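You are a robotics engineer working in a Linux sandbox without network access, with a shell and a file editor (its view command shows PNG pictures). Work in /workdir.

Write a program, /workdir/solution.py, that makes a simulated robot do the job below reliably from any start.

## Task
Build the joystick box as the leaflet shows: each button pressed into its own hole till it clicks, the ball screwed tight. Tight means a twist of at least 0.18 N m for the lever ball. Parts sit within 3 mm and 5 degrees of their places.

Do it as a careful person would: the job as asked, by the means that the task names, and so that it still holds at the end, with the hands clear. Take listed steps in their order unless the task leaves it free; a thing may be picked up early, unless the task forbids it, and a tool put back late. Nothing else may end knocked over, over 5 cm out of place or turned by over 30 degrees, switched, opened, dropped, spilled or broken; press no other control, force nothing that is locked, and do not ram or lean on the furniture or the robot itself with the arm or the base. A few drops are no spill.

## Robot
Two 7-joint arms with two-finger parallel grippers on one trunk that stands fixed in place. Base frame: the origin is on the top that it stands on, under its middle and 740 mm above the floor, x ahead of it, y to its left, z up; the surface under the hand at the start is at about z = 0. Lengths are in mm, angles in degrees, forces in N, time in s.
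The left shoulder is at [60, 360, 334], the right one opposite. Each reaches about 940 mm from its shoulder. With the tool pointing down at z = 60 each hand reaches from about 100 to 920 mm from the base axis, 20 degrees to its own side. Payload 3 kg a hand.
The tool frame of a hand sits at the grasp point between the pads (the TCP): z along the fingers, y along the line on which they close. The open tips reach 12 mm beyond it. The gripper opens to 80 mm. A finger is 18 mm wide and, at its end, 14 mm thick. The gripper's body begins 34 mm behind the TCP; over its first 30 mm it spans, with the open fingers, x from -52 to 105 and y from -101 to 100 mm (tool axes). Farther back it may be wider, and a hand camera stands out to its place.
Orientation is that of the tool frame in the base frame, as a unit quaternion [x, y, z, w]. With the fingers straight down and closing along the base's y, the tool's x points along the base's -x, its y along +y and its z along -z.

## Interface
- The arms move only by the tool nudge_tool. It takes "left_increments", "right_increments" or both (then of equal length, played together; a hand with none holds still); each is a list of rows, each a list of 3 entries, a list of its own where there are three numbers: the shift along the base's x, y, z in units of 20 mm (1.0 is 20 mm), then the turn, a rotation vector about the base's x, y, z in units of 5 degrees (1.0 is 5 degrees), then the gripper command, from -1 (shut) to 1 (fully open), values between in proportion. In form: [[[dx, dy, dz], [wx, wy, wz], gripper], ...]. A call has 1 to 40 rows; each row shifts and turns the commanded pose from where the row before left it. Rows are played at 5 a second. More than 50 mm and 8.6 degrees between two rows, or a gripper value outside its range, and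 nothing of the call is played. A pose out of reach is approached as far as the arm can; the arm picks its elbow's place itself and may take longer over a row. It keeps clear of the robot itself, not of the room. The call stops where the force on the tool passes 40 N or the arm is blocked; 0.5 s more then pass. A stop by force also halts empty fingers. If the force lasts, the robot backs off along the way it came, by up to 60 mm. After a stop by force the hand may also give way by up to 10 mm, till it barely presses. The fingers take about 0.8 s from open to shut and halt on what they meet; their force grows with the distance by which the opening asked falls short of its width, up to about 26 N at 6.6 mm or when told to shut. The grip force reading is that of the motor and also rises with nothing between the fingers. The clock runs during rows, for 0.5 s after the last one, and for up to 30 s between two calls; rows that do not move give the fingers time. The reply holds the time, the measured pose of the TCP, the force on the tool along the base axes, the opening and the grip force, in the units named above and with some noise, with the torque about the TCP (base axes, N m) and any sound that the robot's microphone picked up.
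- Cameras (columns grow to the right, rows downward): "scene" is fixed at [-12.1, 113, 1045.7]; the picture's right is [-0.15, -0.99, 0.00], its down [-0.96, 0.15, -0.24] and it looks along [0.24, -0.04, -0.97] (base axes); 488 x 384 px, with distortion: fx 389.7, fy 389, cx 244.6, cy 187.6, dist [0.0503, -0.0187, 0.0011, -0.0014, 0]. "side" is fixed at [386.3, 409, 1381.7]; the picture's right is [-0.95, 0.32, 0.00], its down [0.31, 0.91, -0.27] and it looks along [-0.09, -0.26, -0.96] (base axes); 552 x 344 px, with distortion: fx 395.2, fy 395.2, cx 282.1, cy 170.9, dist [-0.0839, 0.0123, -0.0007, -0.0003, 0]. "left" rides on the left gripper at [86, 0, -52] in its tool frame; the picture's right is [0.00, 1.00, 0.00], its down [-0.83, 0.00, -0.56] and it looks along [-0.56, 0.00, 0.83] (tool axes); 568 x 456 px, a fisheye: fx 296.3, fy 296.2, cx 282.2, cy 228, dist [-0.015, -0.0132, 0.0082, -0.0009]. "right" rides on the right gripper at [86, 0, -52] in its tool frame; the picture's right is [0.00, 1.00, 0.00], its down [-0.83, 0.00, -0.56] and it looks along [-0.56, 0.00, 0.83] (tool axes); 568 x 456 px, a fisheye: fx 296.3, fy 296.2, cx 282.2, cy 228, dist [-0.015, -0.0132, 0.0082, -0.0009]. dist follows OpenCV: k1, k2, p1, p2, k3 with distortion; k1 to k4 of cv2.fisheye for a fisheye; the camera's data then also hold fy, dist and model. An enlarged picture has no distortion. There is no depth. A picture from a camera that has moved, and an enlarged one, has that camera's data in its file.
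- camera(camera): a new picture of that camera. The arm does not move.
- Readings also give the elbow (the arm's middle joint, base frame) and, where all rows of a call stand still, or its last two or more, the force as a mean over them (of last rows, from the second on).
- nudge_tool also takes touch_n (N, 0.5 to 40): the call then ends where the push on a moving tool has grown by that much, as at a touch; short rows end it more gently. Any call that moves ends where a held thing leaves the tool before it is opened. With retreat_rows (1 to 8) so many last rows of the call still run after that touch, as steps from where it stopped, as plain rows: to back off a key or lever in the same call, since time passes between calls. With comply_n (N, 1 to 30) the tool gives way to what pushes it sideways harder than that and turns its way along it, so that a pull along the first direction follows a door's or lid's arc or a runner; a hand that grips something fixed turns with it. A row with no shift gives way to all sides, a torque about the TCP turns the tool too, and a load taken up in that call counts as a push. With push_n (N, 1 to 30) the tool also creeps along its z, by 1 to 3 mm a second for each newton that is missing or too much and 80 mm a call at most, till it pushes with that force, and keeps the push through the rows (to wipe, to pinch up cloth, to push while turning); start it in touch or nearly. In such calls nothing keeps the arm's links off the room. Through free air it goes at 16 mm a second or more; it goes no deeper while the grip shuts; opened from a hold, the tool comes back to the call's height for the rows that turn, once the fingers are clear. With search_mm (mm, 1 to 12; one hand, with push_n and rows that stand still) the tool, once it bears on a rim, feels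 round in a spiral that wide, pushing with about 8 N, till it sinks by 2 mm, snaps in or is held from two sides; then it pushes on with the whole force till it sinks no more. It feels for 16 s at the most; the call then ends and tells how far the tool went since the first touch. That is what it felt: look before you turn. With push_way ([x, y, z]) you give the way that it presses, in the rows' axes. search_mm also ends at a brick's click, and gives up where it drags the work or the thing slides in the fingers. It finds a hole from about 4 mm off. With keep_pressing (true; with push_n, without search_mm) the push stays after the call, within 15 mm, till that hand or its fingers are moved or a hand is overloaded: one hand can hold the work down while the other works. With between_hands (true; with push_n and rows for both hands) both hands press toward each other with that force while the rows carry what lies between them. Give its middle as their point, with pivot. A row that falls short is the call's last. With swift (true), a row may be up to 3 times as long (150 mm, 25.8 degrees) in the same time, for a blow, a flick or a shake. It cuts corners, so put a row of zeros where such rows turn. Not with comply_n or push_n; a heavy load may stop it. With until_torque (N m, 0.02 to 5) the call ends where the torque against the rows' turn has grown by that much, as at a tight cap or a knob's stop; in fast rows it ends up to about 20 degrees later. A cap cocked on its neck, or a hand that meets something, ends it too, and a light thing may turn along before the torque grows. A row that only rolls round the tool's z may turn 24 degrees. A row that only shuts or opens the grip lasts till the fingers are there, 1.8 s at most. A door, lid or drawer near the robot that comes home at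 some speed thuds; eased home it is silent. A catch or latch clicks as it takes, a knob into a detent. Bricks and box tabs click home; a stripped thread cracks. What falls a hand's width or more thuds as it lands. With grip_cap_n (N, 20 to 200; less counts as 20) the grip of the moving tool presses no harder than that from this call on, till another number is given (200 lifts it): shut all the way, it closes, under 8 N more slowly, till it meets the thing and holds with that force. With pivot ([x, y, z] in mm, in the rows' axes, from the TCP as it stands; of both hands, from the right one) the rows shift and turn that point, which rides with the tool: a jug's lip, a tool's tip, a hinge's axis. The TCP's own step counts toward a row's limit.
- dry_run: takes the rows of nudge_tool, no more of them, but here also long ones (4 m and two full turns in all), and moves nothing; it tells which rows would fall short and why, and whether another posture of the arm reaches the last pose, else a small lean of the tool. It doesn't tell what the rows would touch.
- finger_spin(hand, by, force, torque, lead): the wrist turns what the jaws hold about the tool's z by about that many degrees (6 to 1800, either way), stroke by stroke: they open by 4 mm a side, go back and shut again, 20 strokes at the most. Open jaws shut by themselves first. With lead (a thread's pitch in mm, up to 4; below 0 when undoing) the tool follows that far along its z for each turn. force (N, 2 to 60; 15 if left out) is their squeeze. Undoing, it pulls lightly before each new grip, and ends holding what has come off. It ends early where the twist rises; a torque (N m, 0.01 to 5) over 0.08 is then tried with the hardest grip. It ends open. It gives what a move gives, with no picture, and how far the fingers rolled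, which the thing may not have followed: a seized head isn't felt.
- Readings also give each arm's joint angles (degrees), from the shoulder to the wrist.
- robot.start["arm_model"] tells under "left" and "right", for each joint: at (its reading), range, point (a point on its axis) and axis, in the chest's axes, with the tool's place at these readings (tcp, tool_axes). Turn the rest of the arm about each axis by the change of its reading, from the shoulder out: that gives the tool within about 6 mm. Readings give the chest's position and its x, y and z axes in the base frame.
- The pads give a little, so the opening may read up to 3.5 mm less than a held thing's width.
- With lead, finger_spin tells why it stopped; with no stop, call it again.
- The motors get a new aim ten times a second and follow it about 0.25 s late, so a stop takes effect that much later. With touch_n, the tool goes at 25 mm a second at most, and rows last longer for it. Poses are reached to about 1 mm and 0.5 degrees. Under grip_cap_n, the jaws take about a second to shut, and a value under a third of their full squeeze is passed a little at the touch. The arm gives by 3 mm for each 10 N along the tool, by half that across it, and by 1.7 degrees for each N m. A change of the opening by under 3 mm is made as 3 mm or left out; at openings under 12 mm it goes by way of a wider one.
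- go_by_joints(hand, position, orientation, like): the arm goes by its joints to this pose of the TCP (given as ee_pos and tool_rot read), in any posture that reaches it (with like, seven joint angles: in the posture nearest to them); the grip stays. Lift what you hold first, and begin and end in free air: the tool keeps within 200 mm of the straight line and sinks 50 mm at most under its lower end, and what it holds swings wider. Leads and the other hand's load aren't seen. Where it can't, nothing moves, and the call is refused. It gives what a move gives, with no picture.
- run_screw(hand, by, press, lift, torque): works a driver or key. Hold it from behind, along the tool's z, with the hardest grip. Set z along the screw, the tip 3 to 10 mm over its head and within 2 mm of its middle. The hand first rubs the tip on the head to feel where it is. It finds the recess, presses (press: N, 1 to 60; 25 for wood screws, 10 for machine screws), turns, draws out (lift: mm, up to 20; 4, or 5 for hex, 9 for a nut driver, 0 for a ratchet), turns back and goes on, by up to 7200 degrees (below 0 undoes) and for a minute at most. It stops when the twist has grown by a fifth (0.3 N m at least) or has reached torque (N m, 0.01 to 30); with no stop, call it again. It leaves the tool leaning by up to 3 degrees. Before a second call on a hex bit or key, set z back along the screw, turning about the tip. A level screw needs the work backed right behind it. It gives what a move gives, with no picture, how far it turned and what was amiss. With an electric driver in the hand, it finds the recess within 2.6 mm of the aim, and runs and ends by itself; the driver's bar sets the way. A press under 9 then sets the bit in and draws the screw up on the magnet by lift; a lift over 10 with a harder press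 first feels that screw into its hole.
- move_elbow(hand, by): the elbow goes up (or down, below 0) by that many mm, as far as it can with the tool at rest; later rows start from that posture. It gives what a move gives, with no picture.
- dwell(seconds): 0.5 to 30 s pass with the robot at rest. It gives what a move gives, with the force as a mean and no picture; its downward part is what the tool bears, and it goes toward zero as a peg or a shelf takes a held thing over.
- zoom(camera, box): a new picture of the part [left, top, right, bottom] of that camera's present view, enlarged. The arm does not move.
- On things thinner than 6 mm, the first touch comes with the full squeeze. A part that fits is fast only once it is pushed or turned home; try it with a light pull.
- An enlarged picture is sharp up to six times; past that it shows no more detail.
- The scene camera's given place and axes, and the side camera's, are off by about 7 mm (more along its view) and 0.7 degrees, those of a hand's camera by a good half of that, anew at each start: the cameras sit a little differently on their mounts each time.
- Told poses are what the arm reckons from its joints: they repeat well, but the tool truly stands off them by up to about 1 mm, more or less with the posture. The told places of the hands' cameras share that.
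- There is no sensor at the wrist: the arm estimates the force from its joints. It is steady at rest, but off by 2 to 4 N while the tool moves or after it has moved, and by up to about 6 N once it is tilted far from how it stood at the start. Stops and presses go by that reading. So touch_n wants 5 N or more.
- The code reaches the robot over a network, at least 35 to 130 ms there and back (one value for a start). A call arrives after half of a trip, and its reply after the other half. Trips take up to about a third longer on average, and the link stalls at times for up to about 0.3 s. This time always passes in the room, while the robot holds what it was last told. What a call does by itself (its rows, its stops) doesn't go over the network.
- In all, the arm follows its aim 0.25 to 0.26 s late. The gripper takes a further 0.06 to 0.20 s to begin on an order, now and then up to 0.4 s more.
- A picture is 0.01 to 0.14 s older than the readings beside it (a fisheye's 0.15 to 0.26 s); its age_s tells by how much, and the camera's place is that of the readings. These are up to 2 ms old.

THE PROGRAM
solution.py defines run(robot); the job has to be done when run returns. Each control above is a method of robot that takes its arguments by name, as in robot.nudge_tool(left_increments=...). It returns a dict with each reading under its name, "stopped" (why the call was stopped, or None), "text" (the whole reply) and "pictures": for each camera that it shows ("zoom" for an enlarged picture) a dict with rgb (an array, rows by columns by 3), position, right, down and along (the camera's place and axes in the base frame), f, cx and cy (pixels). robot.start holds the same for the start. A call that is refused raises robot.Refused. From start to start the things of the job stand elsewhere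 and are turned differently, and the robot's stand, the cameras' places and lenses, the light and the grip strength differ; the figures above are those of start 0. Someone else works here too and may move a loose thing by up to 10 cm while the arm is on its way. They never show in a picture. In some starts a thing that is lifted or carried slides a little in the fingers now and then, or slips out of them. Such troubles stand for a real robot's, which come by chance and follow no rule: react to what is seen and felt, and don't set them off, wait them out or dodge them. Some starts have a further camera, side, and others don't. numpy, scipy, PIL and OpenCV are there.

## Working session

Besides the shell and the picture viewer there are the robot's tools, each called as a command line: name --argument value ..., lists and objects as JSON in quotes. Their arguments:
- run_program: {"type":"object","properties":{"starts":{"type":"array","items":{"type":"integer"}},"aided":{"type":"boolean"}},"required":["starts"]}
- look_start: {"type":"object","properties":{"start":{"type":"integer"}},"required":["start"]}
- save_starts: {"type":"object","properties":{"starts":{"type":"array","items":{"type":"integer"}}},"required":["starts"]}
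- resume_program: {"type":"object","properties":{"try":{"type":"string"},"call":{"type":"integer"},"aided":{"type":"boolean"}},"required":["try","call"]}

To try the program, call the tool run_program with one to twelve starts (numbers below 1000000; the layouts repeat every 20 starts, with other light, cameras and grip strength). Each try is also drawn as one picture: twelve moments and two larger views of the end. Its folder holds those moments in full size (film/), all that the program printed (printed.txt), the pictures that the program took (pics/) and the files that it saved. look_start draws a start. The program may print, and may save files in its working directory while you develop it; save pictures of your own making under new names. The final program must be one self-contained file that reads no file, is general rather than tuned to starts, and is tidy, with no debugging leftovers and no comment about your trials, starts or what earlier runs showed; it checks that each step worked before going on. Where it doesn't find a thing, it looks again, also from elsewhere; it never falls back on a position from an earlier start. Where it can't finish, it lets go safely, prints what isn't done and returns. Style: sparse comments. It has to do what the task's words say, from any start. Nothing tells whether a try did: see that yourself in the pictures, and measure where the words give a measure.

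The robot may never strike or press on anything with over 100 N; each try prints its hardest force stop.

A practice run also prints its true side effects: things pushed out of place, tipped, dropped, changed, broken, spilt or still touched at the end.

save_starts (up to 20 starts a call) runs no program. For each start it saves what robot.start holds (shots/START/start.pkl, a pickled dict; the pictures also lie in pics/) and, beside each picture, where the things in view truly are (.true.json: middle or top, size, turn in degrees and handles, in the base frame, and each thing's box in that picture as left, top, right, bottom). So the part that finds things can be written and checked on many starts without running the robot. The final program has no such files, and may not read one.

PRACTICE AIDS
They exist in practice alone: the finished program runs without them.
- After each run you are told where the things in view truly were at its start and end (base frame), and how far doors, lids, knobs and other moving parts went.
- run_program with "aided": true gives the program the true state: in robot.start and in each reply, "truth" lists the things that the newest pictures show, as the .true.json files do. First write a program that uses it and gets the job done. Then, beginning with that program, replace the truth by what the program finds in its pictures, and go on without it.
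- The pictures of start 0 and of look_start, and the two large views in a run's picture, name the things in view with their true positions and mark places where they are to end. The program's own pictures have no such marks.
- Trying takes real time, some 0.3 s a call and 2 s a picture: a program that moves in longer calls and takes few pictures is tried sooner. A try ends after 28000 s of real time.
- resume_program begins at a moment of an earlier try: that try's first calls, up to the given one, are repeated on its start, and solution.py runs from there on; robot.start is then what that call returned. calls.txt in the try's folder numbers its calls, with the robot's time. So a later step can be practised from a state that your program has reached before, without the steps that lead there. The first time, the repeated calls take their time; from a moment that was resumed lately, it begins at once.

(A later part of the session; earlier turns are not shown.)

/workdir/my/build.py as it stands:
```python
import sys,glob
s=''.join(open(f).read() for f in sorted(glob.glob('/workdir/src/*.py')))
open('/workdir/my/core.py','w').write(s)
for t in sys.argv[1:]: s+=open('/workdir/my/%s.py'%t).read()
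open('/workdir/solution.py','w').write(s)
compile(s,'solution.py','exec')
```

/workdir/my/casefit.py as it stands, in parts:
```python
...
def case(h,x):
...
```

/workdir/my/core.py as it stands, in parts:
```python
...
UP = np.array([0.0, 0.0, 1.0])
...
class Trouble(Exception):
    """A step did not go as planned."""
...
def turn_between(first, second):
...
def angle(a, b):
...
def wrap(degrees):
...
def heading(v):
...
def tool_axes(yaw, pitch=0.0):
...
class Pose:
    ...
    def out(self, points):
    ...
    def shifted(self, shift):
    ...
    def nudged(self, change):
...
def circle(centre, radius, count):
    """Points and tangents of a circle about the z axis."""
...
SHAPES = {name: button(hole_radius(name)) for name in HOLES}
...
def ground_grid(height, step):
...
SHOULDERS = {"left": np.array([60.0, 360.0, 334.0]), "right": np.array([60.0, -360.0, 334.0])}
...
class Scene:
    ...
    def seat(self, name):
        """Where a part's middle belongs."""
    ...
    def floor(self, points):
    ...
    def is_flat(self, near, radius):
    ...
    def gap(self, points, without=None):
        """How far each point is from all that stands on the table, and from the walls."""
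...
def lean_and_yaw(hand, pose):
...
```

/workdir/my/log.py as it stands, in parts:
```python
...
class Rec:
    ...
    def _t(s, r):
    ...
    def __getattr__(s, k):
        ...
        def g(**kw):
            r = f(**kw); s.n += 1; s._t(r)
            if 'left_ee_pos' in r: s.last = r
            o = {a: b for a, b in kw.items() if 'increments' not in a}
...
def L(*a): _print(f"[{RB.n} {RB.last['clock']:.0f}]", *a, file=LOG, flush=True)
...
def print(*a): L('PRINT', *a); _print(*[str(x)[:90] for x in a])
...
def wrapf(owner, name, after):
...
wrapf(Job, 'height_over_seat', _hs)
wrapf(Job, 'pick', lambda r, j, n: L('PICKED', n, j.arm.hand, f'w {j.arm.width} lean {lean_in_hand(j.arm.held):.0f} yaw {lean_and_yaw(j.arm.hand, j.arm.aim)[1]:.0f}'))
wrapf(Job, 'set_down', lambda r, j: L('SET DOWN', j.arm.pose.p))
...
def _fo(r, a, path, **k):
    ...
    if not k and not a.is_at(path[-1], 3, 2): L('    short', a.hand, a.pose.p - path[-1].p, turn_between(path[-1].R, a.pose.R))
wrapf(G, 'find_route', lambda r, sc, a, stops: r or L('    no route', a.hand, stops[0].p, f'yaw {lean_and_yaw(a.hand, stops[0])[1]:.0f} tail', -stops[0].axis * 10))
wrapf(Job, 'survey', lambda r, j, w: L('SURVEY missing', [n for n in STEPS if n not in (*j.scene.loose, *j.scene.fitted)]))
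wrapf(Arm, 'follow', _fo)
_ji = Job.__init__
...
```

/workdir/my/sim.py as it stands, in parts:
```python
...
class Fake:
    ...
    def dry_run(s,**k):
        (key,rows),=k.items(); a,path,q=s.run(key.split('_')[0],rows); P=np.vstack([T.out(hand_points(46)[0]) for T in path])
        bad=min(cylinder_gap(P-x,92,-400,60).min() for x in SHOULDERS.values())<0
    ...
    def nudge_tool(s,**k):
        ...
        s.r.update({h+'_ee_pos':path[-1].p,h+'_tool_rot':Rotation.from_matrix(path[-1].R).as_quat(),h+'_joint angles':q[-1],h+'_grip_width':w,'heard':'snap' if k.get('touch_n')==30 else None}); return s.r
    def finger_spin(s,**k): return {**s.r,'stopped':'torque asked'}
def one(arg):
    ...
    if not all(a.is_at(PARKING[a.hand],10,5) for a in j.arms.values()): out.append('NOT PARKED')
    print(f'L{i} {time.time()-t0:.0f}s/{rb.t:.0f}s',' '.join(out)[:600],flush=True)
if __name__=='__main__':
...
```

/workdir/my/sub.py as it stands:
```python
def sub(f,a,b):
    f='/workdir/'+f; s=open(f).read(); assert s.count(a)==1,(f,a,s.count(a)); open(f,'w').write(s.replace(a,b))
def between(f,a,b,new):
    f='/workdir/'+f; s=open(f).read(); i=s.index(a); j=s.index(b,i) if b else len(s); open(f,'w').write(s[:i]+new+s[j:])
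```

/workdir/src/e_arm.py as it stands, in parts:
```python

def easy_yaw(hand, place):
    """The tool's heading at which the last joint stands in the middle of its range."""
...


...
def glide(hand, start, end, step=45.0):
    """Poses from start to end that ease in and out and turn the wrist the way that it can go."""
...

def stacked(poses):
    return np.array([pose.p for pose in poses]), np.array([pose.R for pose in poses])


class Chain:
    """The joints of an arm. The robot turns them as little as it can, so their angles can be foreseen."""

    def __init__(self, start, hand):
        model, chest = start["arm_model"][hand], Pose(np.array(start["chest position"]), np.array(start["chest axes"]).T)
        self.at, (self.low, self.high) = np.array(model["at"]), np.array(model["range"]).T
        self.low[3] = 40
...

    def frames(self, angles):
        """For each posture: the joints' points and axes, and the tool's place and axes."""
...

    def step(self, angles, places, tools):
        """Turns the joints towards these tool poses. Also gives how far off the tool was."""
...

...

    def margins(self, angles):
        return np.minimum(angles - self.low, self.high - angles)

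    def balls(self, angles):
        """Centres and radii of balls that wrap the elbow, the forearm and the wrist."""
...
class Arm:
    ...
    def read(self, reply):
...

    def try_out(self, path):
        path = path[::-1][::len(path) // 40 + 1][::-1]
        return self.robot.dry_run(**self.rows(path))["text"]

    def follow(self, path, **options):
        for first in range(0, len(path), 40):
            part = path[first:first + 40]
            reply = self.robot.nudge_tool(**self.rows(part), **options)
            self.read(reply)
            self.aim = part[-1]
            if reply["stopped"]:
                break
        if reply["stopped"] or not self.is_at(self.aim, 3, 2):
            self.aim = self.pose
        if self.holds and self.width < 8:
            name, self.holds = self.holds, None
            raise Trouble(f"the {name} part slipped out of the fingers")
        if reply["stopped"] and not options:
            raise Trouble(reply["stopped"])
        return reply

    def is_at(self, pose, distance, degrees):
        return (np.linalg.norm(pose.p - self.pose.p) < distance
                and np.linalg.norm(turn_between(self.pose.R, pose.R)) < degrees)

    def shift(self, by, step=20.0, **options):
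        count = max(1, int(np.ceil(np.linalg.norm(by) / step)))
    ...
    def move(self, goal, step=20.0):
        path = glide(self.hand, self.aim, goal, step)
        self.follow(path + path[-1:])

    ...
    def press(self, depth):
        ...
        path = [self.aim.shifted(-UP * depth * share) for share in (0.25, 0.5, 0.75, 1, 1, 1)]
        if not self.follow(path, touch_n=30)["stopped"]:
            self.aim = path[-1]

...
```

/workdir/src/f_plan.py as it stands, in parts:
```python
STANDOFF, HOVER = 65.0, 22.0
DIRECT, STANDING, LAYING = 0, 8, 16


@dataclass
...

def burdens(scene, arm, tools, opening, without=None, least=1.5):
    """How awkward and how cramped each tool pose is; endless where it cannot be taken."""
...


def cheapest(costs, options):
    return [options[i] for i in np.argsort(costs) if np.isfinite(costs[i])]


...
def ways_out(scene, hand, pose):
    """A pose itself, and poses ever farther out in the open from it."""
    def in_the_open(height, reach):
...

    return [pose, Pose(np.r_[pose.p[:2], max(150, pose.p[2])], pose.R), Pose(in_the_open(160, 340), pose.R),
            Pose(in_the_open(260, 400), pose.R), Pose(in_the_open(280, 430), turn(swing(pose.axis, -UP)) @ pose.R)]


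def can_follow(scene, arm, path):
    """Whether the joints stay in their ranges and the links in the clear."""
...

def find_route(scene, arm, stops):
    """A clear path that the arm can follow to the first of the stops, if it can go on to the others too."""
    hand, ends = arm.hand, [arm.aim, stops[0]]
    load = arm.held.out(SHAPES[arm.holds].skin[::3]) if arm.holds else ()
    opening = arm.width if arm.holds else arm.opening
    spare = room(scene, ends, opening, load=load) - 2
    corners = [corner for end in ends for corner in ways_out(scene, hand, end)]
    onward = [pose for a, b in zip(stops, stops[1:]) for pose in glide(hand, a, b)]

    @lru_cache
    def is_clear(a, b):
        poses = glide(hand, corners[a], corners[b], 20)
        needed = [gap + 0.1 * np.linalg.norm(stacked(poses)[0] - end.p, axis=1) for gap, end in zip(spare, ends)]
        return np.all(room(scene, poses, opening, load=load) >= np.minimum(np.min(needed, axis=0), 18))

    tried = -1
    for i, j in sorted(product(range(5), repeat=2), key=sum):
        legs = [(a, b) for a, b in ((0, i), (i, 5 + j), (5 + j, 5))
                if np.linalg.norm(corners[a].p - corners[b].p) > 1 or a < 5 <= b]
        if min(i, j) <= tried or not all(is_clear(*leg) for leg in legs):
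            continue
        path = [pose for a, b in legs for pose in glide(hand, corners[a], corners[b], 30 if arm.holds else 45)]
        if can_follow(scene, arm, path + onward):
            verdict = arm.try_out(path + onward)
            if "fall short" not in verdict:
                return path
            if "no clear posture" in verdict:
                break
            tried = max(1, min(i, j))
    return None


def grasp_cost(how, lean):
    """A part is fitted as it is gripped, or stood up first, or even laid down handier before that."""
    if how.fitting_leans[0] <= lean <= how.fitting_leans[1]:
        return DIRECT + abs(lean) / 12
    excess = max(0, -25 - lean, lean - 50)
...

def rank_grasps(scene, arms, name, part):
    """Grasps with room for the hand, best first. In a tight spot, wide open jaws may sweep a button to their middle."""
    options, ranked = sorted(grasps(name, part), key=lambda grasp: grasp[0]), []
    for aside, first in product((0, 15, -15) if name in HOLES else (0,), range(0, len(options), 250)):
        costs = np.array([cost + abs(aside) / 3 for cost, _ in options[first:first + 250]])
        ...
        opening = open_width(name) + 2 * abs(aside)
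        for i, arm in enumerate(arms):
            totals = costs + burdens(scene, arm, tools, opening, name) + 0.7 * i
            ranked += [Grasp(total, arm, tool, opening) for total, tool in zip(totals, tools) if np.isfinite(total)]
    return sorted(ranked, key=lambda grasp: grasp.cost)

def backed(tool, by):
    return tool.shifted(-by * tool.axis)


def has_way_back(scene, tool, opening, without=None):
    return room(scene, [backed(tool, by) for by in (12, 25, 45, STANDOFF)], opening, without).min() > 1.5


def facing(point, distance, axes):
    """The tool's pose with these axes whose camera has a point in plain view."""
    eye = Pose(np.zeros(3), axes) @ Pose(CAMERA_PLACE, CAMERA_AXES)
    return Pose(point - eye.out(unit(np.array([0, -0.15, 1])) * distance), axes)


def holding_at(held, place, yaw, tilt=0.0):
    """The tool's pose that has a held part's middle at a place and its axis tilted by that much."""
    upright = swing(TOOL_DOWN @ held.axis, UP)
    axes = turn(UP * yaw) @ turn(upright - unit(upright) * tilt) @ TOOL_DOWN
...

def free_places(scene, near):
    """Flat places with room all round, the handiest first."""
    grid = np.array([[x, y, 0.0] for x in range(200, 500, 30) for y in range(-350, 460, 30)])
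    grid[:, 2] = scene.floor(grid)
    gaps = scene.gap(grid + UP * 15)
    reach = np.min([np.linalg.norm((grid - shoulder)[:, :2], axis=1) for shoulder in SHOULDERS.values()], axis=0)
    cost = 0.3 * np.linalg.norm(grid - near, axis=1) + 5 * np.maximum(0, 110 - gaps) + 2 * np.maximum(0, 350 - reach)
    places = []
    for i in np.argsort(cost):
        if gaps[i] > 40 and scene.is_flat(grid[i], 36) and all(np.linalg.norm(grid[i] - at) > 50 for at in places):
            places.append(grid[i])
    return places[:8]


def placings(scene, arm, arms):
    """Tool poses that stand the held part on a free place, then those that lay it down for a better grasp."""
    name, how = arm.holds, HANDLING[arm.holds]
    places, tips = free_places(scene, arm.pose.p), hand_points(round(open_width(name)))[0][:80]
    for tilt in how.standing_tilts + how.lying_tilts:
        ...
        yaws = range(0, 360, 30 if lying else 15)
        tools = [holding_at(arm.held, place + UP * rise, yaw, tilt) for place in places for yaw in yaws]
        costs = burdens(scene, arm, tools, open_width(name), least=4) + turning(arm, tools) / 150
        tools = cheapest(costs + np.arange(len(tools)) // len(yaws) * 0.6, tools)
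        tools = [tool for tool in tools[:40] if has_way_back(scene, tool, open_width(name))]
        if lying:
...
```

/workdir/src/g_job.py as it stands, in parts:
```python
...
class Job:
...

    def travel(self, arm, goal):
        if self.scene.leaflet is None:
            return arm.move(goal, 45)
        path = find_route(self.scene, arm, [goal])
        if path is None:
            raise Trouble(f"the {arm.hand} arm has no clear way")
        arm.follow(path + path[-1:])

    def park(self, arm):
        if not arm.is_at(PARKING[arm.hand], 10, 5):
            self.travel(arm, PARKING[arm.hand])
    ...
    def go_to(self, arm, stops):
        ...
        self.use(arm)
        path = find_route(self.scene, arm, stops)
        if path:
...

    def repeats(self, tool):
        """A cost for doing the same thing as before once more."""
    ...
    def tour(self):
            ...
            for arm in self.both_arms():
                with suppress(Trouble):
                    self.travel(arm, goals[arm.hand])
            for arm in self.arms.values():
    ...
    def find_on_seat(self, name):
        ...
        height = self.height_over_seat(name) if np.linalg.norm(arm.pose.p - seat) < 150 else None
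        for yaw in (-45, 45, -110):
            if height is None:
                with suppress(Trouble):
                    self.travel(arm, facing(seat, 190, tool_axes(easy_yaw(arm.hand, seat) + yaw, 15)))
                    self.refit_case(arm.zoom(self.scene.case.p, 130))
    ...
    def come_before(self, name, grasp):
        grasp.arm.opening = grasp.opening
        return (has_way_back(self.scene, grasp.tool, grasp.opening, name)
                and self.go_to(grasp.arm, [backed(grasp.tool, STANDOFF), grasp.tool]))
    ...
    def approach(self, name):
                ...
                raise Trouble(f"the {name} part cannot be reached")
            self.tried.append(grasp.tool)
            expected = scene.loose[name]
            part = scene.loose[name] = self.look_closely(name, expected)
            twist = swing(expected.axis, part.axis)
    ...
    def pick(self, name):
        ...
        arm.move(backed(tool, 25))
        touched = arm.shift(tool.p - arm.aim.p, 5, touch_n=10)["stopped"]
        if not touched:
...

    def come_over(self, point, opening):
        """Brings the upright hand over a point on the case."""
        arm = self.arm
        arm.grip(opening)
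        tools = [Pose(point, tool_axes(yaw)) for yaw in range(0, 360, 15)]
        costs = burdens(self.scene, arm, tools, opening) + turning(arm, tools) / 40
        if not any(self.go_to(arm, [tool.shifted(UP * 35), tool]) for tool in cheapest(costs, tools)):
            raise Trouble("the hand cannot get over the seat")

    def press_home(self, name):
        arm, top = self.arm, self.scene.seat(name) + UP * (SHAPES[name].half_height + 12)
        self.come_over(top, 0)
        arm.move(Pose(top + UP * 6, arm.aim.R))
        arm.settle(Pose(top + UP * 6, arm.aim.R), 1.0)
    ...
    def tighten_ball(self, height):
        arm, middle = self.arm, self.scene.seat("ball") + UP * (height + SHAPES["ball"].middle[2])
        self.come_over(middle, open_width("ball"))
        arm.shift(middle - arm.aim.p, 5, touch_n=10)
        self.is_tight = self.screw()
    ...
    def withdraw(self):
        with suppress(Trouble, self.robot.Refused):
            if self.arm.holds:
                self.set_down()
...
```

```bash
cd /workdir && cp -r src my/src_cartesian && cd my && cat > ed1.py <<'EOF'
from sub import *
between('src/e_arm.py','def easy_yaw','def stacked','''def glide(start, end, step=20.0):
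    """Poses on the straight way from start to end that ease in and out."""
    change = np.r_[end.p - start.p, turn_between(start.R, end.R)]
    size = max(np.linalg.norm(change[:3]) / step, np.linalg.norm(change[3:]) / 6)
    ramp = min(3, int(size + 0.5))
    count = int(np.ceil(size)) + ramp or 1
    speed = np.minimum(np.minimum(np.arange(1, count + 1), np.arange(count, 0, -1)), ramp + 1)
    return [start.nudged(share * change) for share in np.cumsum(speed) / speed.sum()]


def strides(first, last, degrees):
    """Postures on the straight way from the first to the last."""
    count = 1 + int(np.max(np.abs(last - first) * [1, 1, 1, 1, 1, 1, 0.25]) / degrees)
    return np.linspace(first, last, count + 1)[1:]


''')
sub('src/e_arm.py','''    """The joints of an arm. The robot turns them as little as it can, so their angles can be foreseen."""''','''    """The joints of an arm."""''')
sub('src/e_arm.py','''        model, chest = start["arm_model"][hand], Pose(np.array(start["chest position"]), np.array(start["chest axes"]).T)
''','''        model = start["arm_model"][hand]
        chest = Pose(np.array(start["chest position"]), np.array(start["chest axes"]).T)
''')
between('src/e_arm.py','    def step(self','    def margins','''    def poses(self, angles):
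        return [Pose(*tool) for tool in zip(*self.frames(angles)[2:])]

    def step(self, angles, places, tools, free=(1,)):
        """Turns the free joints towards these tool poses. Also gives how far off the tool was."""
        points, axes, place, tool = self.frames(angles)
        miss = np.c_[(places - place) / 1000, Rotation.from_matrix(tools @ tool.transpose(0, 2, 1)).as_rotvec()]
        size = np.linalg.norm(miss * [4, 4, 4, 1, 1, 1], axis=1)
        slopes = np.concatenate([np.cross(axes, place[:, None] - points) / 1000, axes], -1) * np.c_[list(free)]
        pull = np.linalg.solve(slopes.transpose(0, 2, 1) @ slopes + 1e-4 * np.eye(6), miss[..., None])
        return angles + np.degrees(slopes @ pull)[..., 0] / np.maximum(1, size / 0.4)[:, None], size

    def track(self, angles, path):
        """The postures along a path of the tool, on which the robot turns its joints as little as it can."""
        postures = [angles[None]]
        for pose in path:
            postures.append(self.step(self.step(postures[-1], pose.p, pose.R)[0], pose.p, pose.R)[0])
        return np.vstack(postures)

    def postures(self, poses, roll):
        """For each pose, the posture with the elbow up and the upper arm rolled by that much, or NaN."""
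        places, tools = stacked(poses)
        angles = np.tile([0.0, -10, roll, 135, 0, 55, -45], (len(poses), 1))
        angles[:, 0] = self.axes[0, 2] * heading((places - self.points[0]).T) - roll
        for _ in range(16):
            angles, miss = self.step(angles, places, tools, free=(1, 1, 0, 1, 1, 1, 1))
        angles[:, 6] = wrap(angles[:, 6] + 45) - 45
        return np.where(miss[:, None] < 0.01, angles, np.nan)

''')
between('src/e_arm.py','    def try_out','    def is_at','''    def try_out(self, path):
        return self.robot.dry_run(**self.rows(path))["text"]

    def arrive(self, reply, aim, may_stop=False):
        self.read(reply)
        self.aim = aim if self.is_at(aim, 3, 2) and not reply["stopped"] else self.pose
        if self.holds and self.width < 8:
            name, self.holds = self.holds, None
            raise Trouble(f"the {name} part slipped out of the fingers")
        if reply["stopped"] and not may_stop:
            raise Trouble(reply["stopped"])

    def follow(self, path, **options):
        """Moves the tool through up to 40 poses. Tells whether a touch ended that."""
        reply = self.robot.nudge_tool(**self.rows(path), **options)
        self.arrive(reply, path[-1], may_stop=bool(options))
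        return bool(reply["stopped"])

    def travel(self, route, goal):
        """Goes through the postures of a route in strides short enough to keep to it."""
        postures = np.vstack([strides(first, last, 45) for first, last in zip(route, route[1:])])
        for angles, pose in zip(postures, [*self.chain.poses(postures)[:-1], goal]):
            self.arrive(self.robot.go_by_joints(hand=self.hand, position=pose.p.tolist(), like=angles.tolist(),
                                                orientation=Rotation.from_matrix(pose.R).as_quat().tolist()), pose)

''')
sub('src/e_arm.py','path = glide(self.hand, self.aim, goal, step)','path = glide(self.aim, goal, step)')
sub('src/e_arm.py','''if not self.follow(path, touch_n=30)["stopped"]:''','''if not self.follow(path, touch_n=30):''')
sub('src/g_job.py','''arm.shift(tool.p - arm.aim.p, 5, touch_n=10)["stopped"]''','''arm.shift(tool.p - arm.aim.p, 5, touch_n=10)''')

sub('src/f_plan.py','DIRECT, STANDING, LAYING = 0, 8, 16\n','DIRECT, STANDING, LAYING = 0, 8, 16\nROLLS = (0, 30, -30, 60, -60)\n')
between('src/f_plan.py','def burdens','def cheapest','''def arm_room(scene, arm, angles):
    return clearance(scene, *arm.chain.balls(angles))


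def strains(scene, arm, angles):
    """How awkward each posture is; endless where it cannot be taken."""
    margins, gaps = arm.chain.margins(angles), arm_room(scene, arm, np.nan_to_num(angles))
    cost = (1.5 * ((angles[:, 6] + 45) / 100) ** 2 + np.abs(angles[:, 2]) / 60 + np.maximum(0, 20 - gaps) / 10
            + np.maximum(0, 12 - margins).sum(1) / 3 + np.maximum(0, 104 - angles[:, 3]) / 25)
    return np.where((margins.min(1) > 3) & (gaps > 0), cost, np.inf)


def burdens(scene, arm, tools, opening, without=None, least=1.5):
    """How awkward and how cramped each tool pose is; endless where it cannot be taken."""
    gaps = room(scene, tools, opening, without)
    costs = np.array([angle(tool.axis, -UP) for tool in tools]) / 30 + 0.7 * np.maximum(0, 10 - gaps)
    costs[gaps <= least] = np.inf
    roomy = [tool for tool, gap in zip(tools, gaps) if gap > least]
    if roomy:
        costs[gaps > least] += np.min([strains(scene, arm, arm.chain.postures(roomy, roll)) for roll in ROLLS], axis=0)
    return costs


''')
between('src/f_plan.py','def can_follow','def grasp_cost','''def find_route(scene, arm, stops):
    """Postures on a clear way to the first of the stops, from where the tool can glide on to the others."""
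    chain, ends = arm.chain, [arm.pose, stops[0]]
    load = arm.held.out(SHAPES[arm.holds].skin[::3]) if arm.holds else ()
    spare = room(scene, ends, arm.width, load=load) - 2
    least_for_arm = min(0, arm_room(scene, arm, arm.angles[None])[0] - 2)
    onward = [pose for a, b in zip(stops, stops[1:]) for pose in glide(a, b)]

    @lru_cache
    def is_clear(first, last):
        postures = strides(np.array(first), np.array(last), 2)
        poses = chain.poses(postures)
        needed = [gap + 0.1 * np.linalg.norm(stacked(poses)[0] - end.p, axis=1) for gap, end in zip(spare, ends)]
        return (arm_room(scene, arm, postures).min() > least_for_arm
                and np.all(room(scene, poses, arm.width, load=load) >= np.minimum(np.min(needed, axis=0), 18)))

    def corners(pose, angles):
        postures = np.vstack([chain.postures(ways_out(scene, arm.hand, pose), roll) for roll in (angles[2], 0)])
        usable = postures[chain.margins(postures).min(1) > 3]
        return [tuple(angles), *dict.fromkeys(map(tuple, usable.round()))]

    outs = corners(arm.pose, arm.angles)
    arrivals = np.vstack([chain.postures(stops[:1], roll) for roll in ROLLS])
    for arrival in cheapest(strains(scene, arm, arrivals), arrivals):
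        after = chain.track(arrival, onward)
        if chain.margins(after).min() < 1.5 or arm_room(scene, arm, after).min() < 0:
            continue
        ins = corners(stops[0], arrival)
        for i, j in sorted(product(range(len(outs)), range(len(ins))), key=sum):
            route = [outs[0]] * (i > 0) + [outs[i], ins[j]] + [ins[0]] * (j > 0)
            if all(map(is_clear, route, route[1:])):
                return np.array(route)
    return None


''')
sub('src/f_plan.py','''    """A pose itself, and poses ever farther out in the open from it."""''','''    """Poses ever farther out in the open from a pose."""''')
sub('src/f_plan.py','''    return [pose, Pose(np.r_[pose.p[:2], max(150''','''    return [Pose(np.r_[pose.p[:2], max(150''')

between('src/g_job.py','    def travel','    def park','''    def travel(self, arm, goal):
        if self.scene.leaflet is None:
            route = np.vstack([arm.angles, arm.chain.postures([goal], 0)])
        else:
            route = find_route(self.scene, arm, [goal])
        if route is None:
            raise Trouble(f"the {arm.hand} arm has no clear way")
        arm.travel(route, goal)

''')
between('src/g_job.py','        path = find_route(self.scene, arm, stops)','    def repeats','''        route = find_route(self.scene, arm, stops)
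        if route is None or any("no clear posture" in arm.try_out([stop]) for stop in stops):
            return False
        try:
            arm.travel(route, stops[0])
        except self.robot.Refused:
            return False
        return "fall short" not in arm.try_out(stops)

''')
sub('src/g_job.py','''        grasp.arm.opening = grasp.opening
        return (has''','''        return (has''')
sub('src/g_job.py','''            self.tried.append(grasp.tool)
''','''            self.tried.append(grasp.tool)
            self.arm.grip(grasp.opening)
''')
sub('src/g_job.py','''facing(seat, 190, tool_axes(easy_yaw(arm.hand, seat) + yaw, 15))''','''facing(seat, 190, tool_axes(heading(seat - SHOULDERS[arm.hand]) + yaw, 15))''')
sub('src/g_job.py','for yaw in (-45, 45, -110):','for yaw in (0, 80, -80):')
sub('src/g_job.py','''                with suppress(Trouble):
                    self.travel(arm, goals[arm.hand])''','''                with suppress(Trouble, self.robot.Refused):
                    self.travel(arm, goals[arm.hand])''')
sub('src/g_job.py','''            with suppress(Trouble):
                self.travel(arm, facing(middle''','''            with suppress(Trouble, self.robot.Refused):
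                self.travel(arm, facing(middle''')
sub('src/g_job.py','''                with suppress(Trouble):
                    self.travel(arm, facing(seat''','''                with suppress(Trouble, self.robot.Refused):
                    self.travel(arm, facing(seat''')
sub('src/f_plan.py','''        tools = [holding_at(arm.held, place + UP * rise, yaw, tilt) for place in places for yaw in yaws]
''','''        tools = [holding_at(arm.held, place + UP * rise, yaw, tilt) for place in places for yaw in yaws]
        if not tools:
            return
''')
sub('my/sim.py','''    def finger_spin''','''    def go_by_joints(s,hand,position,orientation,like):
        s.t+=1+np.abs(np.array(like)-s.r[hand+'_joint angles']).max()/45; h=hand
        s.r.update({h+'_ee_pos':position,h+'_tool_rot':orientation,h+'_joint angles':like,'heard':None}); return s.r
    def finger_spin''')
sub('my/sim.py',"a,path,q=s.run(key.split('_')[0],rows); P=np.vstack([T.out(hand_points(46)[0]) for T in path])","a,path,q=s.run(key.split('_')[0],rows); P=np.vstack([T.out(hand_points(46)[0]) for T in path[-1:]])")
EOF
python3 ed1.py && cd .. && python3 my/build.py && cd my && time OMP_NUM_THREADS=1 timeout 570 python3 sim.py 0
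```

```text
L1 14s/267s blue(432,-344,t83)r60 **there is no place to put the blue part down **there is no place to put the blue part down **there is no place to put the blue part down **there is no place to put the blue part down **there is no place to put the blue part down **there is no place to put the blue part down **there is no place to put the blue part down **there is no place to put the blue part down **there is no place to put the blue part down **there is no place to put the blue part down FAIL gave up on the blue part
L0 19s/401s teal(317,-280,t86)r65 nr2 >te(410,-350,t0) red(228,-95,t0)r0 nr1 white(114,-127,t0)l0 nr3 washer(325,362,t0)r5 nr34 ball(347,473,t0)l5 nr32 >ba(470,430,t0)
L2 17s/366s white(229,-127,t0)l-0 nr1 orange(331,-391,t0)l-5 nr24 washer(324,311,t0)r5 nr15
L3 15s/368s white(117,-162,t0)l0 nr3 orange(331,-339,t0)l-0 nr2 washer(325,312,t0)r5 nr13
L5 8s/173s red(194,-145,t83)l-80 nr11 **there is no place to put the red part down **there is no place to put the red part down **there is no place to put the red part down **there is no place to put the red part down **there is no place to put the red part down **there is no place to put the red part down **there is no place to put the red part down **there is no place to put the red part down **there is no place to put the red part down **there is no place to put the red part down FAIL gave up on the red part
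L6 18s/380s red(246,-398,t0)l-10 nr1 yellow(363,-403,t0)r0 nr5 green(156,-121,t0)l-0 nr3 washer(322,209,t0)l5 nr11
L7 9s/174s teal(339,-341,t0)r10 nr32 red(194,-154,t83)l-70 nr12 **there is no place to put the red part down **there is no place to put the red part down **there is no place to put the red part down **there is no place to put the red part down **there is no place to put the red part down **there is no place to put the red part down **there is no place to put the red part down **there is no place to put the red part down **there is no place to put the red part down **there is no place to put the red part down FAIL gave up on the red part
L4 40s/711s >sl(410,430,t0) >sl(410,430,t0) >sl(410,430,t0) >sl(410,430,t0) >sl(410,430,t0) >sl(410,430,t0) >sl(410,430,t0) >sl(410,430,t0) washer(276,361,t0)r5 nr35 ball(300,477,t0)l10 nr40 >ba(410,430,t0) >ba(410,430,t0) >ba(410,430,t0) >ba(410,430,t0) >ba(410,430,t0) >ba(410,430,t0) >ba(410,430,t0) >ba(410,430,t0) >ba(410,430,t0) >ba(410,430,t0) FAIL gave up on the ball part
L8 17s/363s red(263,-301,t0)l-5 nr1 white(90,-135,t0)l-5 nr5 washer(325,312,t0)r5 nr8
L9 53s/456s yellow(301,-445,t83)r65 >ye(470,-350,t0) green(198,-220,t83)l-80 >gr(470,250,t83) green(470,250,t83)l-40 >gr(470,250,t0) white(303,-294,t0)l0 nr4 washer(325,210,t0)r0 nr10
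L10 52s/422s white(151,-130,t83)l-80 nr1 >wh(320,-170,t83) white(320,-170,t83)l-35 >wh(320,-170,t0) washer(275,311,t0)r5 nr9
L11 16s/390s green(242,110,t0)l0 nr5 blue(403,-288,t80)r60 >bl(410,-350,t0) washer(325,362,t0)r5 nr40
L12 24s/371s teal(340,-337,t0)l-0 nr42 green(208,94,t0)l5 nr16 washer(324,313,t0)r5 nr18
L14 5s/113s teal(243,-353,t83)l-96 nr1 **there is no place to put the teal part down **there is no place to put the teal part down **there is no place to put the teal part down **there is no place to put the teal part down **there is no place to put the teal part down **there is no place to put the teal part down **there is no place to put the teal part down **there is no place to put the teal part down **there is no place to put the teal part down **there is no place to put the teal part down FAIL gave up on the teal part
L15 20s/369s green(190,-89,t0)r5 nr22 orange(293,-330,t21)l-20 nr1 sleeve(535,241,t64)l-70 **there is no place to put the sleeve part down **there is no place to put the sleeve part down **there is no place to put the sleeve part down **there is no place to put the sleeve part down **there is no place to put the sleeve part down **there is no place to put the sleeve part down **there is no place to put the sleeve part down **there is no place to put the sleeve part down **there is no place to put the sleeve part down **there is no place to put the sleeve part down FAIL gave up on the sleeve part
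L13 54s/474s red(199,-288,t83)l-95 >re(440,280,t83) red(440,280,t83)r60 >re(440,280,t0) yellow(350,-435,t83)r60 >ye(440,280,t0) white(295,-364,t0)l-0 nr12 washer(325,210,t0)l5 nr11 ball(354,373,t0)r0 nr48
L17 15s/239s green(155,16,t82)l-77 **there is no place to put the green part down **there is no place to put the green part down **there is no place to put the green part down **there is no place to put the green part down **there is no place to put the green part down **there is no place to put the green part down **there is no place to put the green part down **there is no place to put the green part down **there is no place to put the green part down **there is no place to put the green part down FAIL gave up on the green part
L18 15s/362s red(276,-168,t0)l0 nr1 washer(327,362,t0)r5 nr36
L16 88s/450s red(196,-207,t83)l-83 >re(410,400,t83) red(410,400,t83)r65 nr1 >re(470,-350,t0) white(282,-168,t0)l0 nr1 orange(195,-249,t83)l-85 >or(350,-140,t83) orange(350,-140,t83)l-35 >or(350,-140,t0) washer(328,360,t0)r5 nr33
L19 62s/410s white(290,-265,t0)l0 nr1 washer(324,312,t0)r5 nr17 **the ball part cannot be reached **the ball part cannot be reached **the ball part cannot be reached **the ball part cannot be reached **the ball part cannot be reached **the ball part cannot be reached **the ball part cannot be reached **the ball part cannot be reached **the ball part cannot be reached **the ball part cannot be reached FAIL gave up on the ball part
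real	4m46.081s
user	9m4.959s
sys	0m12.542s
```

```bash
cd /workdir/my && cat > sim2.py <<'EOF'
from sim import *
import sim
_fr=core.find_route; N=[0]
def fr(scene,arm,stops):
    r=_fr(scene,arm,stops)
    if r is None and N[0]<int(sys.argv[2]):
        N[0]+=1; ch=arm.chain
        onward = [pose for a, b in zip(stops, stops[1:]) for pose in glide(a, b)]
        arr=np.vstack([ch.postures(stops[:1], roll) for roll in ROLLS]); st=strains(scene,arm,arr)
        print(arm.hand[0],arm.holds,arm.pose.p,'->',stops[0].p,'tail',-stops[0].axis*10,'room',room(scene,[arm.pose,stops[0]],arm.width), 'str',st)
        for a,s in zip(arr,st):
            if np.isfinite(s):
                af=ch.track(a,onward); print('      ',a,f'mg {ch.margins(af).min():.0f} ar {arm_room(scene,arm,af).min():.0f}', 'corner mg',ch.margins(ch.postures(ways_out(scene,arm.hand,stops[0]),a[2])).min(1), 'out mg',ch.margins(ch.postures(ways_out(scene,arm.hand,arm.pose),arm.angles[2])).min(1)); break
        else: print('      ',arr[0],ch.margins(arr).min(1),arm_room(scene,arm,np.nan_to_num(arr)))
    return r
sim.find_route=fr
one((int(sys.argv[1]),0))
EOF
for l in 0 1 4; do OMP_NUM_THREADS=1 python3 sim2.py $l 9 | cut -c1-220; done
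```

```text
r None [ 400. -190.  370.] -> [ 319. -318.   80.] tail [ 0. -4.  9.] room [194.   3.] str [inf inf inf inf inf]
       [   5.   -5.    0.  173.   68.   28. -152.] [ 1.  2.  1.  2. -0.] [ 24.  25.  23.  26. -12.]
r None [ 400. -190.  370.] -> [ 318. -313.   82.] tail [ 0. -4.  9.] room [194.  29.] str [inf inf inf inf inf]
       [  11.   -7.    0.  174.   66.   22. -145.] [ 0.  1. -1.  1. -3.] [ 22.  23.  21.  24. -24.]
r None [443. 140. 124.] -> [222. -95. 102.] tail [-1. -0. 10.] room [43. 50.] str [inf inf inf inf inf]
       [  56.   -7.    0.  173.  -20.   12. -108.] [1. 0. 2. 1. 4.] [ 8. 23. -1. 24. -6.]
r None [345. 131. 124.] -> [ 110. -131.   93.] tail [-1. -1. 10.] room [43. 14.] str [inf inf inf inf inf]
       [  70.  -16.    0.  186.  -26.    5. -128.] [-12. -12.  -9.  -8.  -6.] [-63. -15. -78.   5. -74.]
r None [345. 131. 124.] -> [ 105. -135.   92.] tail [-1. -1. 10.] room [43. 20.] str [inf inf inf inf inf]
       [ 59. -12.   0. 182. -79.   3. -86.] [ -8. -15.  -7.  -8.  -7.] [-82. -37. -78.  -0. -75.]
r None [345. 131. 124.] -> [ 106. -136.   92.] tail [-1. -1. 10.] room [43. 30.] str [inf inf inf inf inf]
       [ 56. -11.   0. 181. -86.   1. -89.] [ -7. -10.  -7.  -7.  -7.] [-77. -10. -75.   5. -74.]
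l None [373. 223. 142.] -> [322. 356.  94.] tail [-0. -1. 10.] room [30. 58.] str [inf inf inf inf inf]
       [ -4. -12.   0. 180. -26.  10. -92.] [-6. -7. -4. -5. -2.] [-34.  -3. -45.  10. -45.]
l None [373. 223. 142.] -> [323. 368.  94.] tail [-0.  1. 10.] room [30. 57.] str [inf inf inf inf inf]
       [  2. -12.   0. 180.  25.  12. -98.] [-6. -4. -6. -1. -4.] [ 12.  17. -20.  18. -40.]
l None [373. 223. 142.] -> [320. 366.  94.] tail [-1.  1. 10.] room [30. 57.] str [inf inf inf inf inf]
       [  5. -12.   0. 181.  26.   7. 112.] [ -7.  -5. -11.  -3.  -5.] [  5.  14. -36.  15. -50.]
L0 19s/401s teal(317,-280,t86)r65 nr2 >te(410,-350,t0) red(228,-95,t0)r0 nr1 white(114,-127,t0)l0 nr3 washer(325,362,t0)r5 nr34 ball(347,473,t0)l5 nr32 >ba(470,430,t0)
L1 12s/267s blue(432,-344,t83)r60 **there is no place to put the blue part down **there is no place to put the blue part down **there is no place to put the blue part down **there is no place to put the blue part down **
l None [324. 223. 142.] -> [276. 368.  94.] tail [-0.  1. 10.] room [29. 23.] str [inf inf inf inf inf]
       [  2. -20.   0. 188.  23.  13.  76.] [-14. -11. -14.  -8. -10.] [-34.  -9. -68.   4. -75.]
l None [324. 223. 142.] -> [275. 355.  94.] tail [-0. -1. 10.] room [29. 22.] str [inf inf inf inf inf]
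       [ -3. -21.   0. 188. -23.  12. -79.] [-14. -14. -11. -11.  -9.] [-71. -27. -73.  -9. -77.]
l None [324. 223. 142.] -> [276. 355.  94.] tail [-0. -1. 10.] room [29. 24.] str [inf inf inf inf inf]
       [ -2. -20.   0. 188. -22.  13. -72.] [-14. -13. -11. -10.  -8.] [-68. -25. -72.  -7. -76.]
l None [324. 223. 142.] -> [272. 366.  94.] tail [-1.  1. 10.] room [29. 32.] str [inf inf inf inf inf]
       [  5. -21.   0. 190.  25.   8. 115.] [-16. -12. -15. -10. -11.] [-43. -18. -74.  -5. -80.]
l None [324. 223. 142.] -> [277. 368.  94.] tail [ 0.  1. 10.] room [29. 24.] str [inf inf inf inf inf]
       [  1. -20.   0. 187.  21.  14.  69.] [-13. -11. -13.  -8. -10.] [-32.  -7. -67.   5. -74.]
l None [324. 223. 142.] -> [273. 366.  94.] tail [-1.  1. 10.] room [29. 24.] str [inf inf inf inf inf]
       [  5. -21.   0. 190.  25.   9. 106.] [-16. -12. -15. -10. -11.] [-41. -16. -72.  -3. -79.]
l None [324. 223. 142.] -> [275. 368.  98.] tail [-0.  1. 10.] room [29. 19.] str [inf inf inf inf inf]
       [  1. -23.   0. 189.  21.  14.  85.] [-15. -12. -14.  -9. -12.] [-40. -13. -67.   2. -74.]
l None [324. 223. 142.] -> [275. 355.  98.] tail [-0. -1. 10.] room [29. 18.] str [inf inf inf inf inf]
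       [ -2. -23.   0. 189. -21.  13. -88.] [-15. -14. -12. -11.  -9.] [-72. -29. -71. -11. -76.]
l None [324. 223. 142.] -> [273. 367.  94.] tail [-0.  1. 10.] room [29. 19.] str [inf inf inf inf inf]
       [  4. -21.   0. 189.  25.  10.  98.] [-15. -12. -15.  -9. -11.] [-39. -15. -71.  -1. -78.]
L4 37s/711s >sl(410,430,t0) >sl(410,430,t0) >sl(410,430,t0) >sl(410,430,t0) >sl(410,430,t0) >sl(410,430,t0) >sl(410,430,t0) >sl(410,430,t0) washer(276,361,t0)r5 nr35 ball(300,477,t0)l10 nr40 >ba(410,430,t0) >ba(410,430,t
```

```bash
cd /workdir/my && cat > ed2.py <<'EOF'
from sub import *
between('src/f_plan.py','def burdens','def cheapest','''def backed(tool, by):
    return tool.shifted(-by * tool.axis)


def burdens(scene, arm, tools, opening, without=None, least=1.5):
    """How awkward and how cramped each tool pose is, with the way there; endless where it cannot be taken."""
    gaps = room(scene, tools, opening, without)
    costs = np.array([angle(tool.axis, -UP) for tool in tools]) / 30 + 0.7 * np.maximum(0, 10 - gaps)
    costs[gaps <= least] = np.inf
    ways = [pose for tool, gap in zip(tools, gaps) if gap > least for pose in (tool, backed(tool, STANDOFF))]
    if ways:
        rolled = np.array([strains(scene, arm, arm.chain.postures(ways, roll)) for roll in ROLLS])
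        costs[gaps > least] += rolled.reshape(len(ROLLS), -1, 2).max(2).min(0)
    return costs


''')
sub('src/f_plan.py','''def backed(tool, by):
    return tool.shifted(-by * tool.axis)


def has_way''','def has_way')
between('src/f_plan.py','def free_places','def placings','''def free_places(scene, near):
    """Flat places with room all round, the handiest first."""
    grid = scene.board.out([[x, y, 0] for x in range(-150, 260, 25) for y in range(-500, 501, 25)])
    grid[:, 2] = scene.floor(grid)
    gaps = scene.gap(grid + UP * 15)
    reach = np.min([np.linalg.norm((grid - shoulder)[:, :2], axis=1) for shoulder in SHOULDERS.values()], axis=0)
    cost = (0.2 * np.linalg.norm(grid - near, axis=1) + 4 * np.maximum(0, 120 - gaps)
            + 2 * np.maximum(0, np.abs(reach - 450) - 80))
    places = []
    for i in np.argsort(cost):
        if gaps[i] > 35 and scene.is_flat(grid[i], 36) and all(np.linalg.norm(grid[i] - at) > 60 for at in places):
            places.append(grid[i])
    return places[:8]


''')
sub('src/f_plan.py','''        if not tools:
            return
''','')
EOF
python3 ed2.py && cd .. && python3 my/build.py && cd my && cat > pl1.py <<'EOF'
from ds import *; from core import *
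S=pickle.load(open('scenes.pkl','rb')); F=pickle.load(open('fits.pkl','rb'))
ims=[]
for i in (0,1,5,7,14,15,17,19):
    sc=S[i]; sc.loose={r[1]:r[2] for r in F if r[0]==i}
    g=ground_grid(0,4); g[...,2]=sc.floor(g)+15; d=sc.gap(g); im=np.dstack([np.clip(d*1.5+60,0,255)*(d>0)]*3).astype(np.uint8); im[...,2]=np.where(sc.floor(g)>0,im[...,2]*.7,im[...,2])
    for k,p in enumerate(free_places(sc,np.array([250,-200,50]))): cv2.circle(im,(int((p[1]+700)/4),int(p[0]/4)),4 if k<2 else 2,(0,0,255),-1)
    ims.append(im[::-1,::-1])
cv2.imwrite('/workdir/pics/free.png',np.vstack([np.hstack(ims[k:k+2]) for k in range(0,8,2)]))
EOF
python3 pl1.py
```

```text
(no output)
```

View /workdir/pics/free.png

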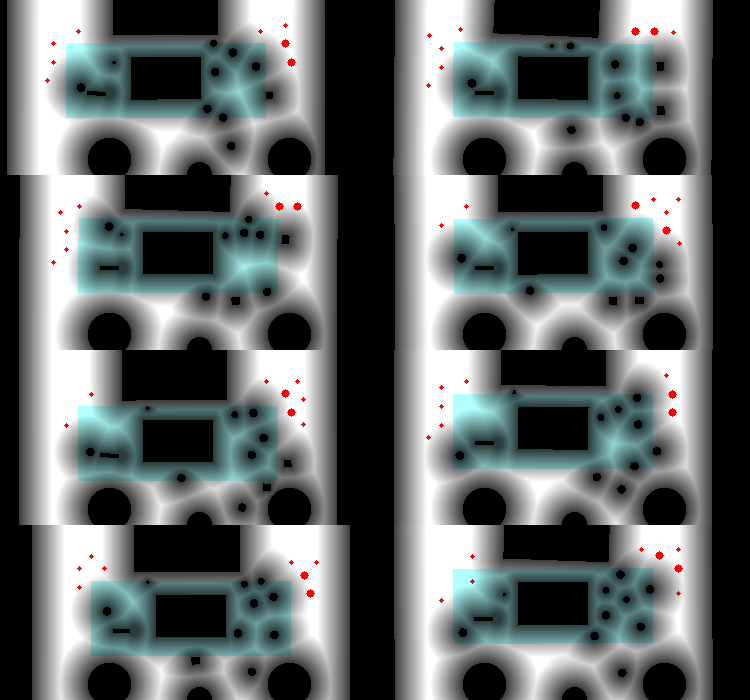

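```bash
cd /workdir/my && cat > ed3.py <<'EOF'
from sub import *
sub('src/f_plan.py','def free_places(scene, near):','def free_places(scene, hand):')
sub('src/f_plan.py','''    reach = np.min([np.linalg.norm((grid - shoulder)[:, :2], axis=1) for shoulder in SHOULDERS.values()], axis=0)
    cost = (0.2 * np.linalg.norm(grid - near, axis=1) + 4 * np.maximum(0, 120 - gaps)
            + 2 * np.maximum(0, np.abs(reach - 450) - 80))
''','''    reach = np.linalg.norm((grid - SHOULDERS[hand])[:, :2], axis=1)
    cost = np.abs(reach - 450) + 4 * np.maximum(0, 120 - gaps)
''')
sub('src/f_plan.py','free_places(scene, arm.pose.p)','free_places(scene, arm.hand)')
EOF
python3 ed3.py && cd .. && python3 my/build.py && cd my && sed -i "s/' '.join(out)\[:600\]/' '.join(out)[:420]/" sim.py && time OMP_NUM_THREADS=1 timeout 575 python3 sim.py 0
```

```text
L0 22s/406s teal(317,-280,t86)r65 >te(499,-366,t0) >ba(451,584,t0)
L2 17s/362s 
L3 17s/363s 
L1 67s/458s blue(432,-344,t83)r60 >bl(497,-416,t0) orange(256,-345,t83)l-100 >or(457,584,t83) orange(457,584,t83)l-35 >or(457,584,t0) >ba(457,584,t0)
L4 24s/496s >sl(453,584,t0) >sl(453,584,t0) >sl(453,584,t0) >sl(453,584,t0) >sl(453,584,t0) >sl(453,584,t0) >sl(453,584,t0) >sl(453,584,t0) >sl(453,584,t0) >sl(453,584,t0) FAIL gave up on the sleeve part
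L6 17s/376s 
L5 54s/453s red(194,-145,t83)l-80 >re(451,584,t83) red(451,584,t83)l-35 >re(451,584,t0) yellow(440,-344,t83)r60 >ye(499,-416,t0)
L8 19s/362s 
L7 92s/472s red(194,-154,t83)l-80 >re(447,584,t83) red(447,584,t83)l-35 >re(447,584,t0) white(196,-260,t83)l-85 >wh(447,584,t83) white(447,584,t83)l-35 >wh(447,584,t0)
L9 61s/461s yellow(301,-445,t83)r65 >ye(500,-515,t0) green(198,-220,t83)l-85 >gr(499,460,t83) green(499,460,t83)l-35 >gr(499,460,t0)
L11 18s/396s blue(403,-288,t80)r60 >bl(500,-366,t0)
L12 23s/369s 
L10 58s/427s white(151,-130,t83)l-85 >wh(451,584,t83) white(451,584,t83)l-35 >wh(451,584,t0)
L13 58s/447s red(199,-288,t83)l-95 >re(499,459,t83) red(499,459,t83)l-40 >re(474,334,t0) yellow(350,-435,t83)r60 >ye(499,-466,t0)
L14 101s/521s teal(243,-353,t83)l-96 >te(473,535,t83) teal(473,535,t83)l-35 >te(473,535,t0) red(149,-270,t83)l128 >re(473,535,t83) red(473,535,t83)l65 >re(473,535,t0) >ba(500,-415,t0)
L15 57s/415s orange(293,-330,t21)l-20 sleeve(535,241,t64)l-70 >sl(474,534,t90) sleeve(474,534,t90)l70 ball(276,459,t0)l50 >ba(474,534,t0)
L17 59s/423s green(155,16,t82)l-77 >gr(474,534,t83) green(474,534,t83)l-40 >gr(474,534,t0)
L18 17s/355s green(116,62,t0)l25
L16 94s/468s red(196,-207,t83)l-83 >re(405,633,t83) red(405,633,t83)l-35 >re(455,583,t0) orange(195,-249,t83)l-85 >or(455,583,t83) orange(455,583,t83)l-35 >or(455,583,t0)
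L19 20s/384s ball(267,447,t0)l50 >ba(473,435,t0)
real	7m32.727s
user	14m25.832s
sys	0m20.198s
```

```bash
cd /workdir/my && cat > ed4.py <<'EOF'
from sub import *
sub('src/f_plan.py','def rank_grasps','''def reaches_seat(scene, arm, name):
    tools = [Pose(scene.seat(name) + UP * 25, tool_axes(yaw)) for yaw in range(0, 360, 15)]
    return np.isfinite(burdens(scene, arm, tools, 30, least=-50)).any()


def rank_grasps''')
sub('src/f_plan.py','''    for aside, first in product''','''    handicaps = [0.7 * i + STANDING * (not reaches_seat(scene, arm, name)) for i, arm in enumerate(arms)]
    for aside, first in product''')
sub('src/f_plan.py','''        for i, arm in enumerate(arms):
            totals = costs + burdens(scene, arm, tools, opening, name) + 0.7 * i
''','''        for arm, handicap in zip(arms, handicaps):
            totals = costs + burdens(scene, arm, tools, opening, name) + handicap
''')
sub('src/f_plan.py','''def free_places(scene, hand):
    """Flat places with room all round, the handiest first."""''','''def free_places(scene, hands):
    """Flat places with room all round, the handiest for these hands first."""''')
sub('src/f_plan.py','''    reach = np.linalg.norm((grid - SHOULDERS[hand])[:, :2], axis=1)
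    cost = np.abs(reach - 450) + 4 * np.maximum(0, 120 - gaps)
''','''    reaches = np.array([np.linalg.norm((grid - SHOULDERS[hand])[:, :2], axis=1) for hand in hands])
    cost = np.abs(reaches - 450).max(0) + 4 * np.maximum(0, 120 - gaps)
''')
sub('src/f_plan.py','''    places, tips = free_places(scene, arm.hand), hand_points(round(open_width(name)))[0][:80]
''','''    places = free_places(scene, [arm.hand] if reaches_seat(scene, arm, name) else SHOULDERS)
    tips = hand_points(round(open_width(name)))[0][:80]
''')
between('src/g_job.py','    def come_over','    def press_home','''    def come_over(self, point, opening):
        """Brings an upright hand over a point on the case. Gives its arm."""
        tools = [Pose(point, tool_axes(yaw)) for yaw in range(0, 360, 15)]
        for arm in self.both_arms():
            for tool in cheapest(burdens(self.scene, arm, tools, opening) + turning(arm, tools) / 40, tools):
                if self.go_to(arm, [tool.shifted(UP * 35), tool]):
                    arm.grip(opening)
                    return arm
        raise Trouble("no hand can get over the seat")

''')
sub('src/g_job.py','''        arm, top = self.arm, self.scene.seat(name) + UP * (SHAPES[name].half_height + 12)
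        self.come_over(top, 0)
''','''        top = self.scene.seat(name) + UP * (SHAPES[name].half_height + 12)
        arm = self.come_over(top, 0)
''')
sub('src/g_job.py','''        arm, middle = self.arm, self.scene.seat("ball") + UP * (height + SHAPES["ball"].middle[2])
        self.come_over(middle, open_width("ball"))
''','''        middle = self.scene.seat("ball") + UP * (height + SHAPES["ball"].middle[2])
        arm = self.come_over(middle, open_width("ball"))
''')
sub('my/log.py',"yaw {lean_and_yaw(j.arm.hand, j.arm.aim)[1]:.0f}'","q {j.arm.angles}'")
sub('my/log.py',"f'yaw {lean_and_yaw(a.hand, stops[0])[1]:.0f} tail'","'tail'")
between('my/log.py','def _fo','wrapf(G, \'find_route','''def _fo(r, a, reply, aim, may_stop=False):
    if JB.scene.board is not None:
        g = arm_room(JB.scene, a, a.angles[None])[0]
        if g < 0: L('    ELBOW', a.hand, a.angles, f'gap {g:.0f}')
    if not may_stop and not a.is_at(aim, 3, 2): L('    short', a.hand, a.pose.p - aim.p, turn_between(aim.R, a.pose.R))
''')
sub('my/log.py',"wrapf(Arm, 'follow', _fo)","wrapf(Arm, 'arrive', _fo)")
sub('my/log.py',"            r = f(**kw); s.n += 1; s._t(r)\n","""            try: r = f(**kw)
            except s.Refused as e: L('    REFUSED', k, e, np.array(kw.get('position', 0)), np.array(kw.get('like', 0))); s.n += 1; raise
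            s.n += 1; s._t(r)
            if k == 'go_by_joints':
                d = np.array(r[kw['hand'] + '_joint angles']) - kw['like']
                if np.abs(d).max() > 12 or r['stopped']: L('    POSTURE', np.array(kw['position']), np.array(kw['like']), d, r['stopped'])
""")
EOF
python3 ed4.py && cd .. && python3 my/build.py log && cd my && time OMP_NUM_THREADS=1 timeout 575 python3 sim.py 0 4 12
```

```text
L4 25s/397s >ba(324,-141,t0)
L12 25s/369s 
real	0m25.846s
user	0m49.944s
sys	0m0.853s
```

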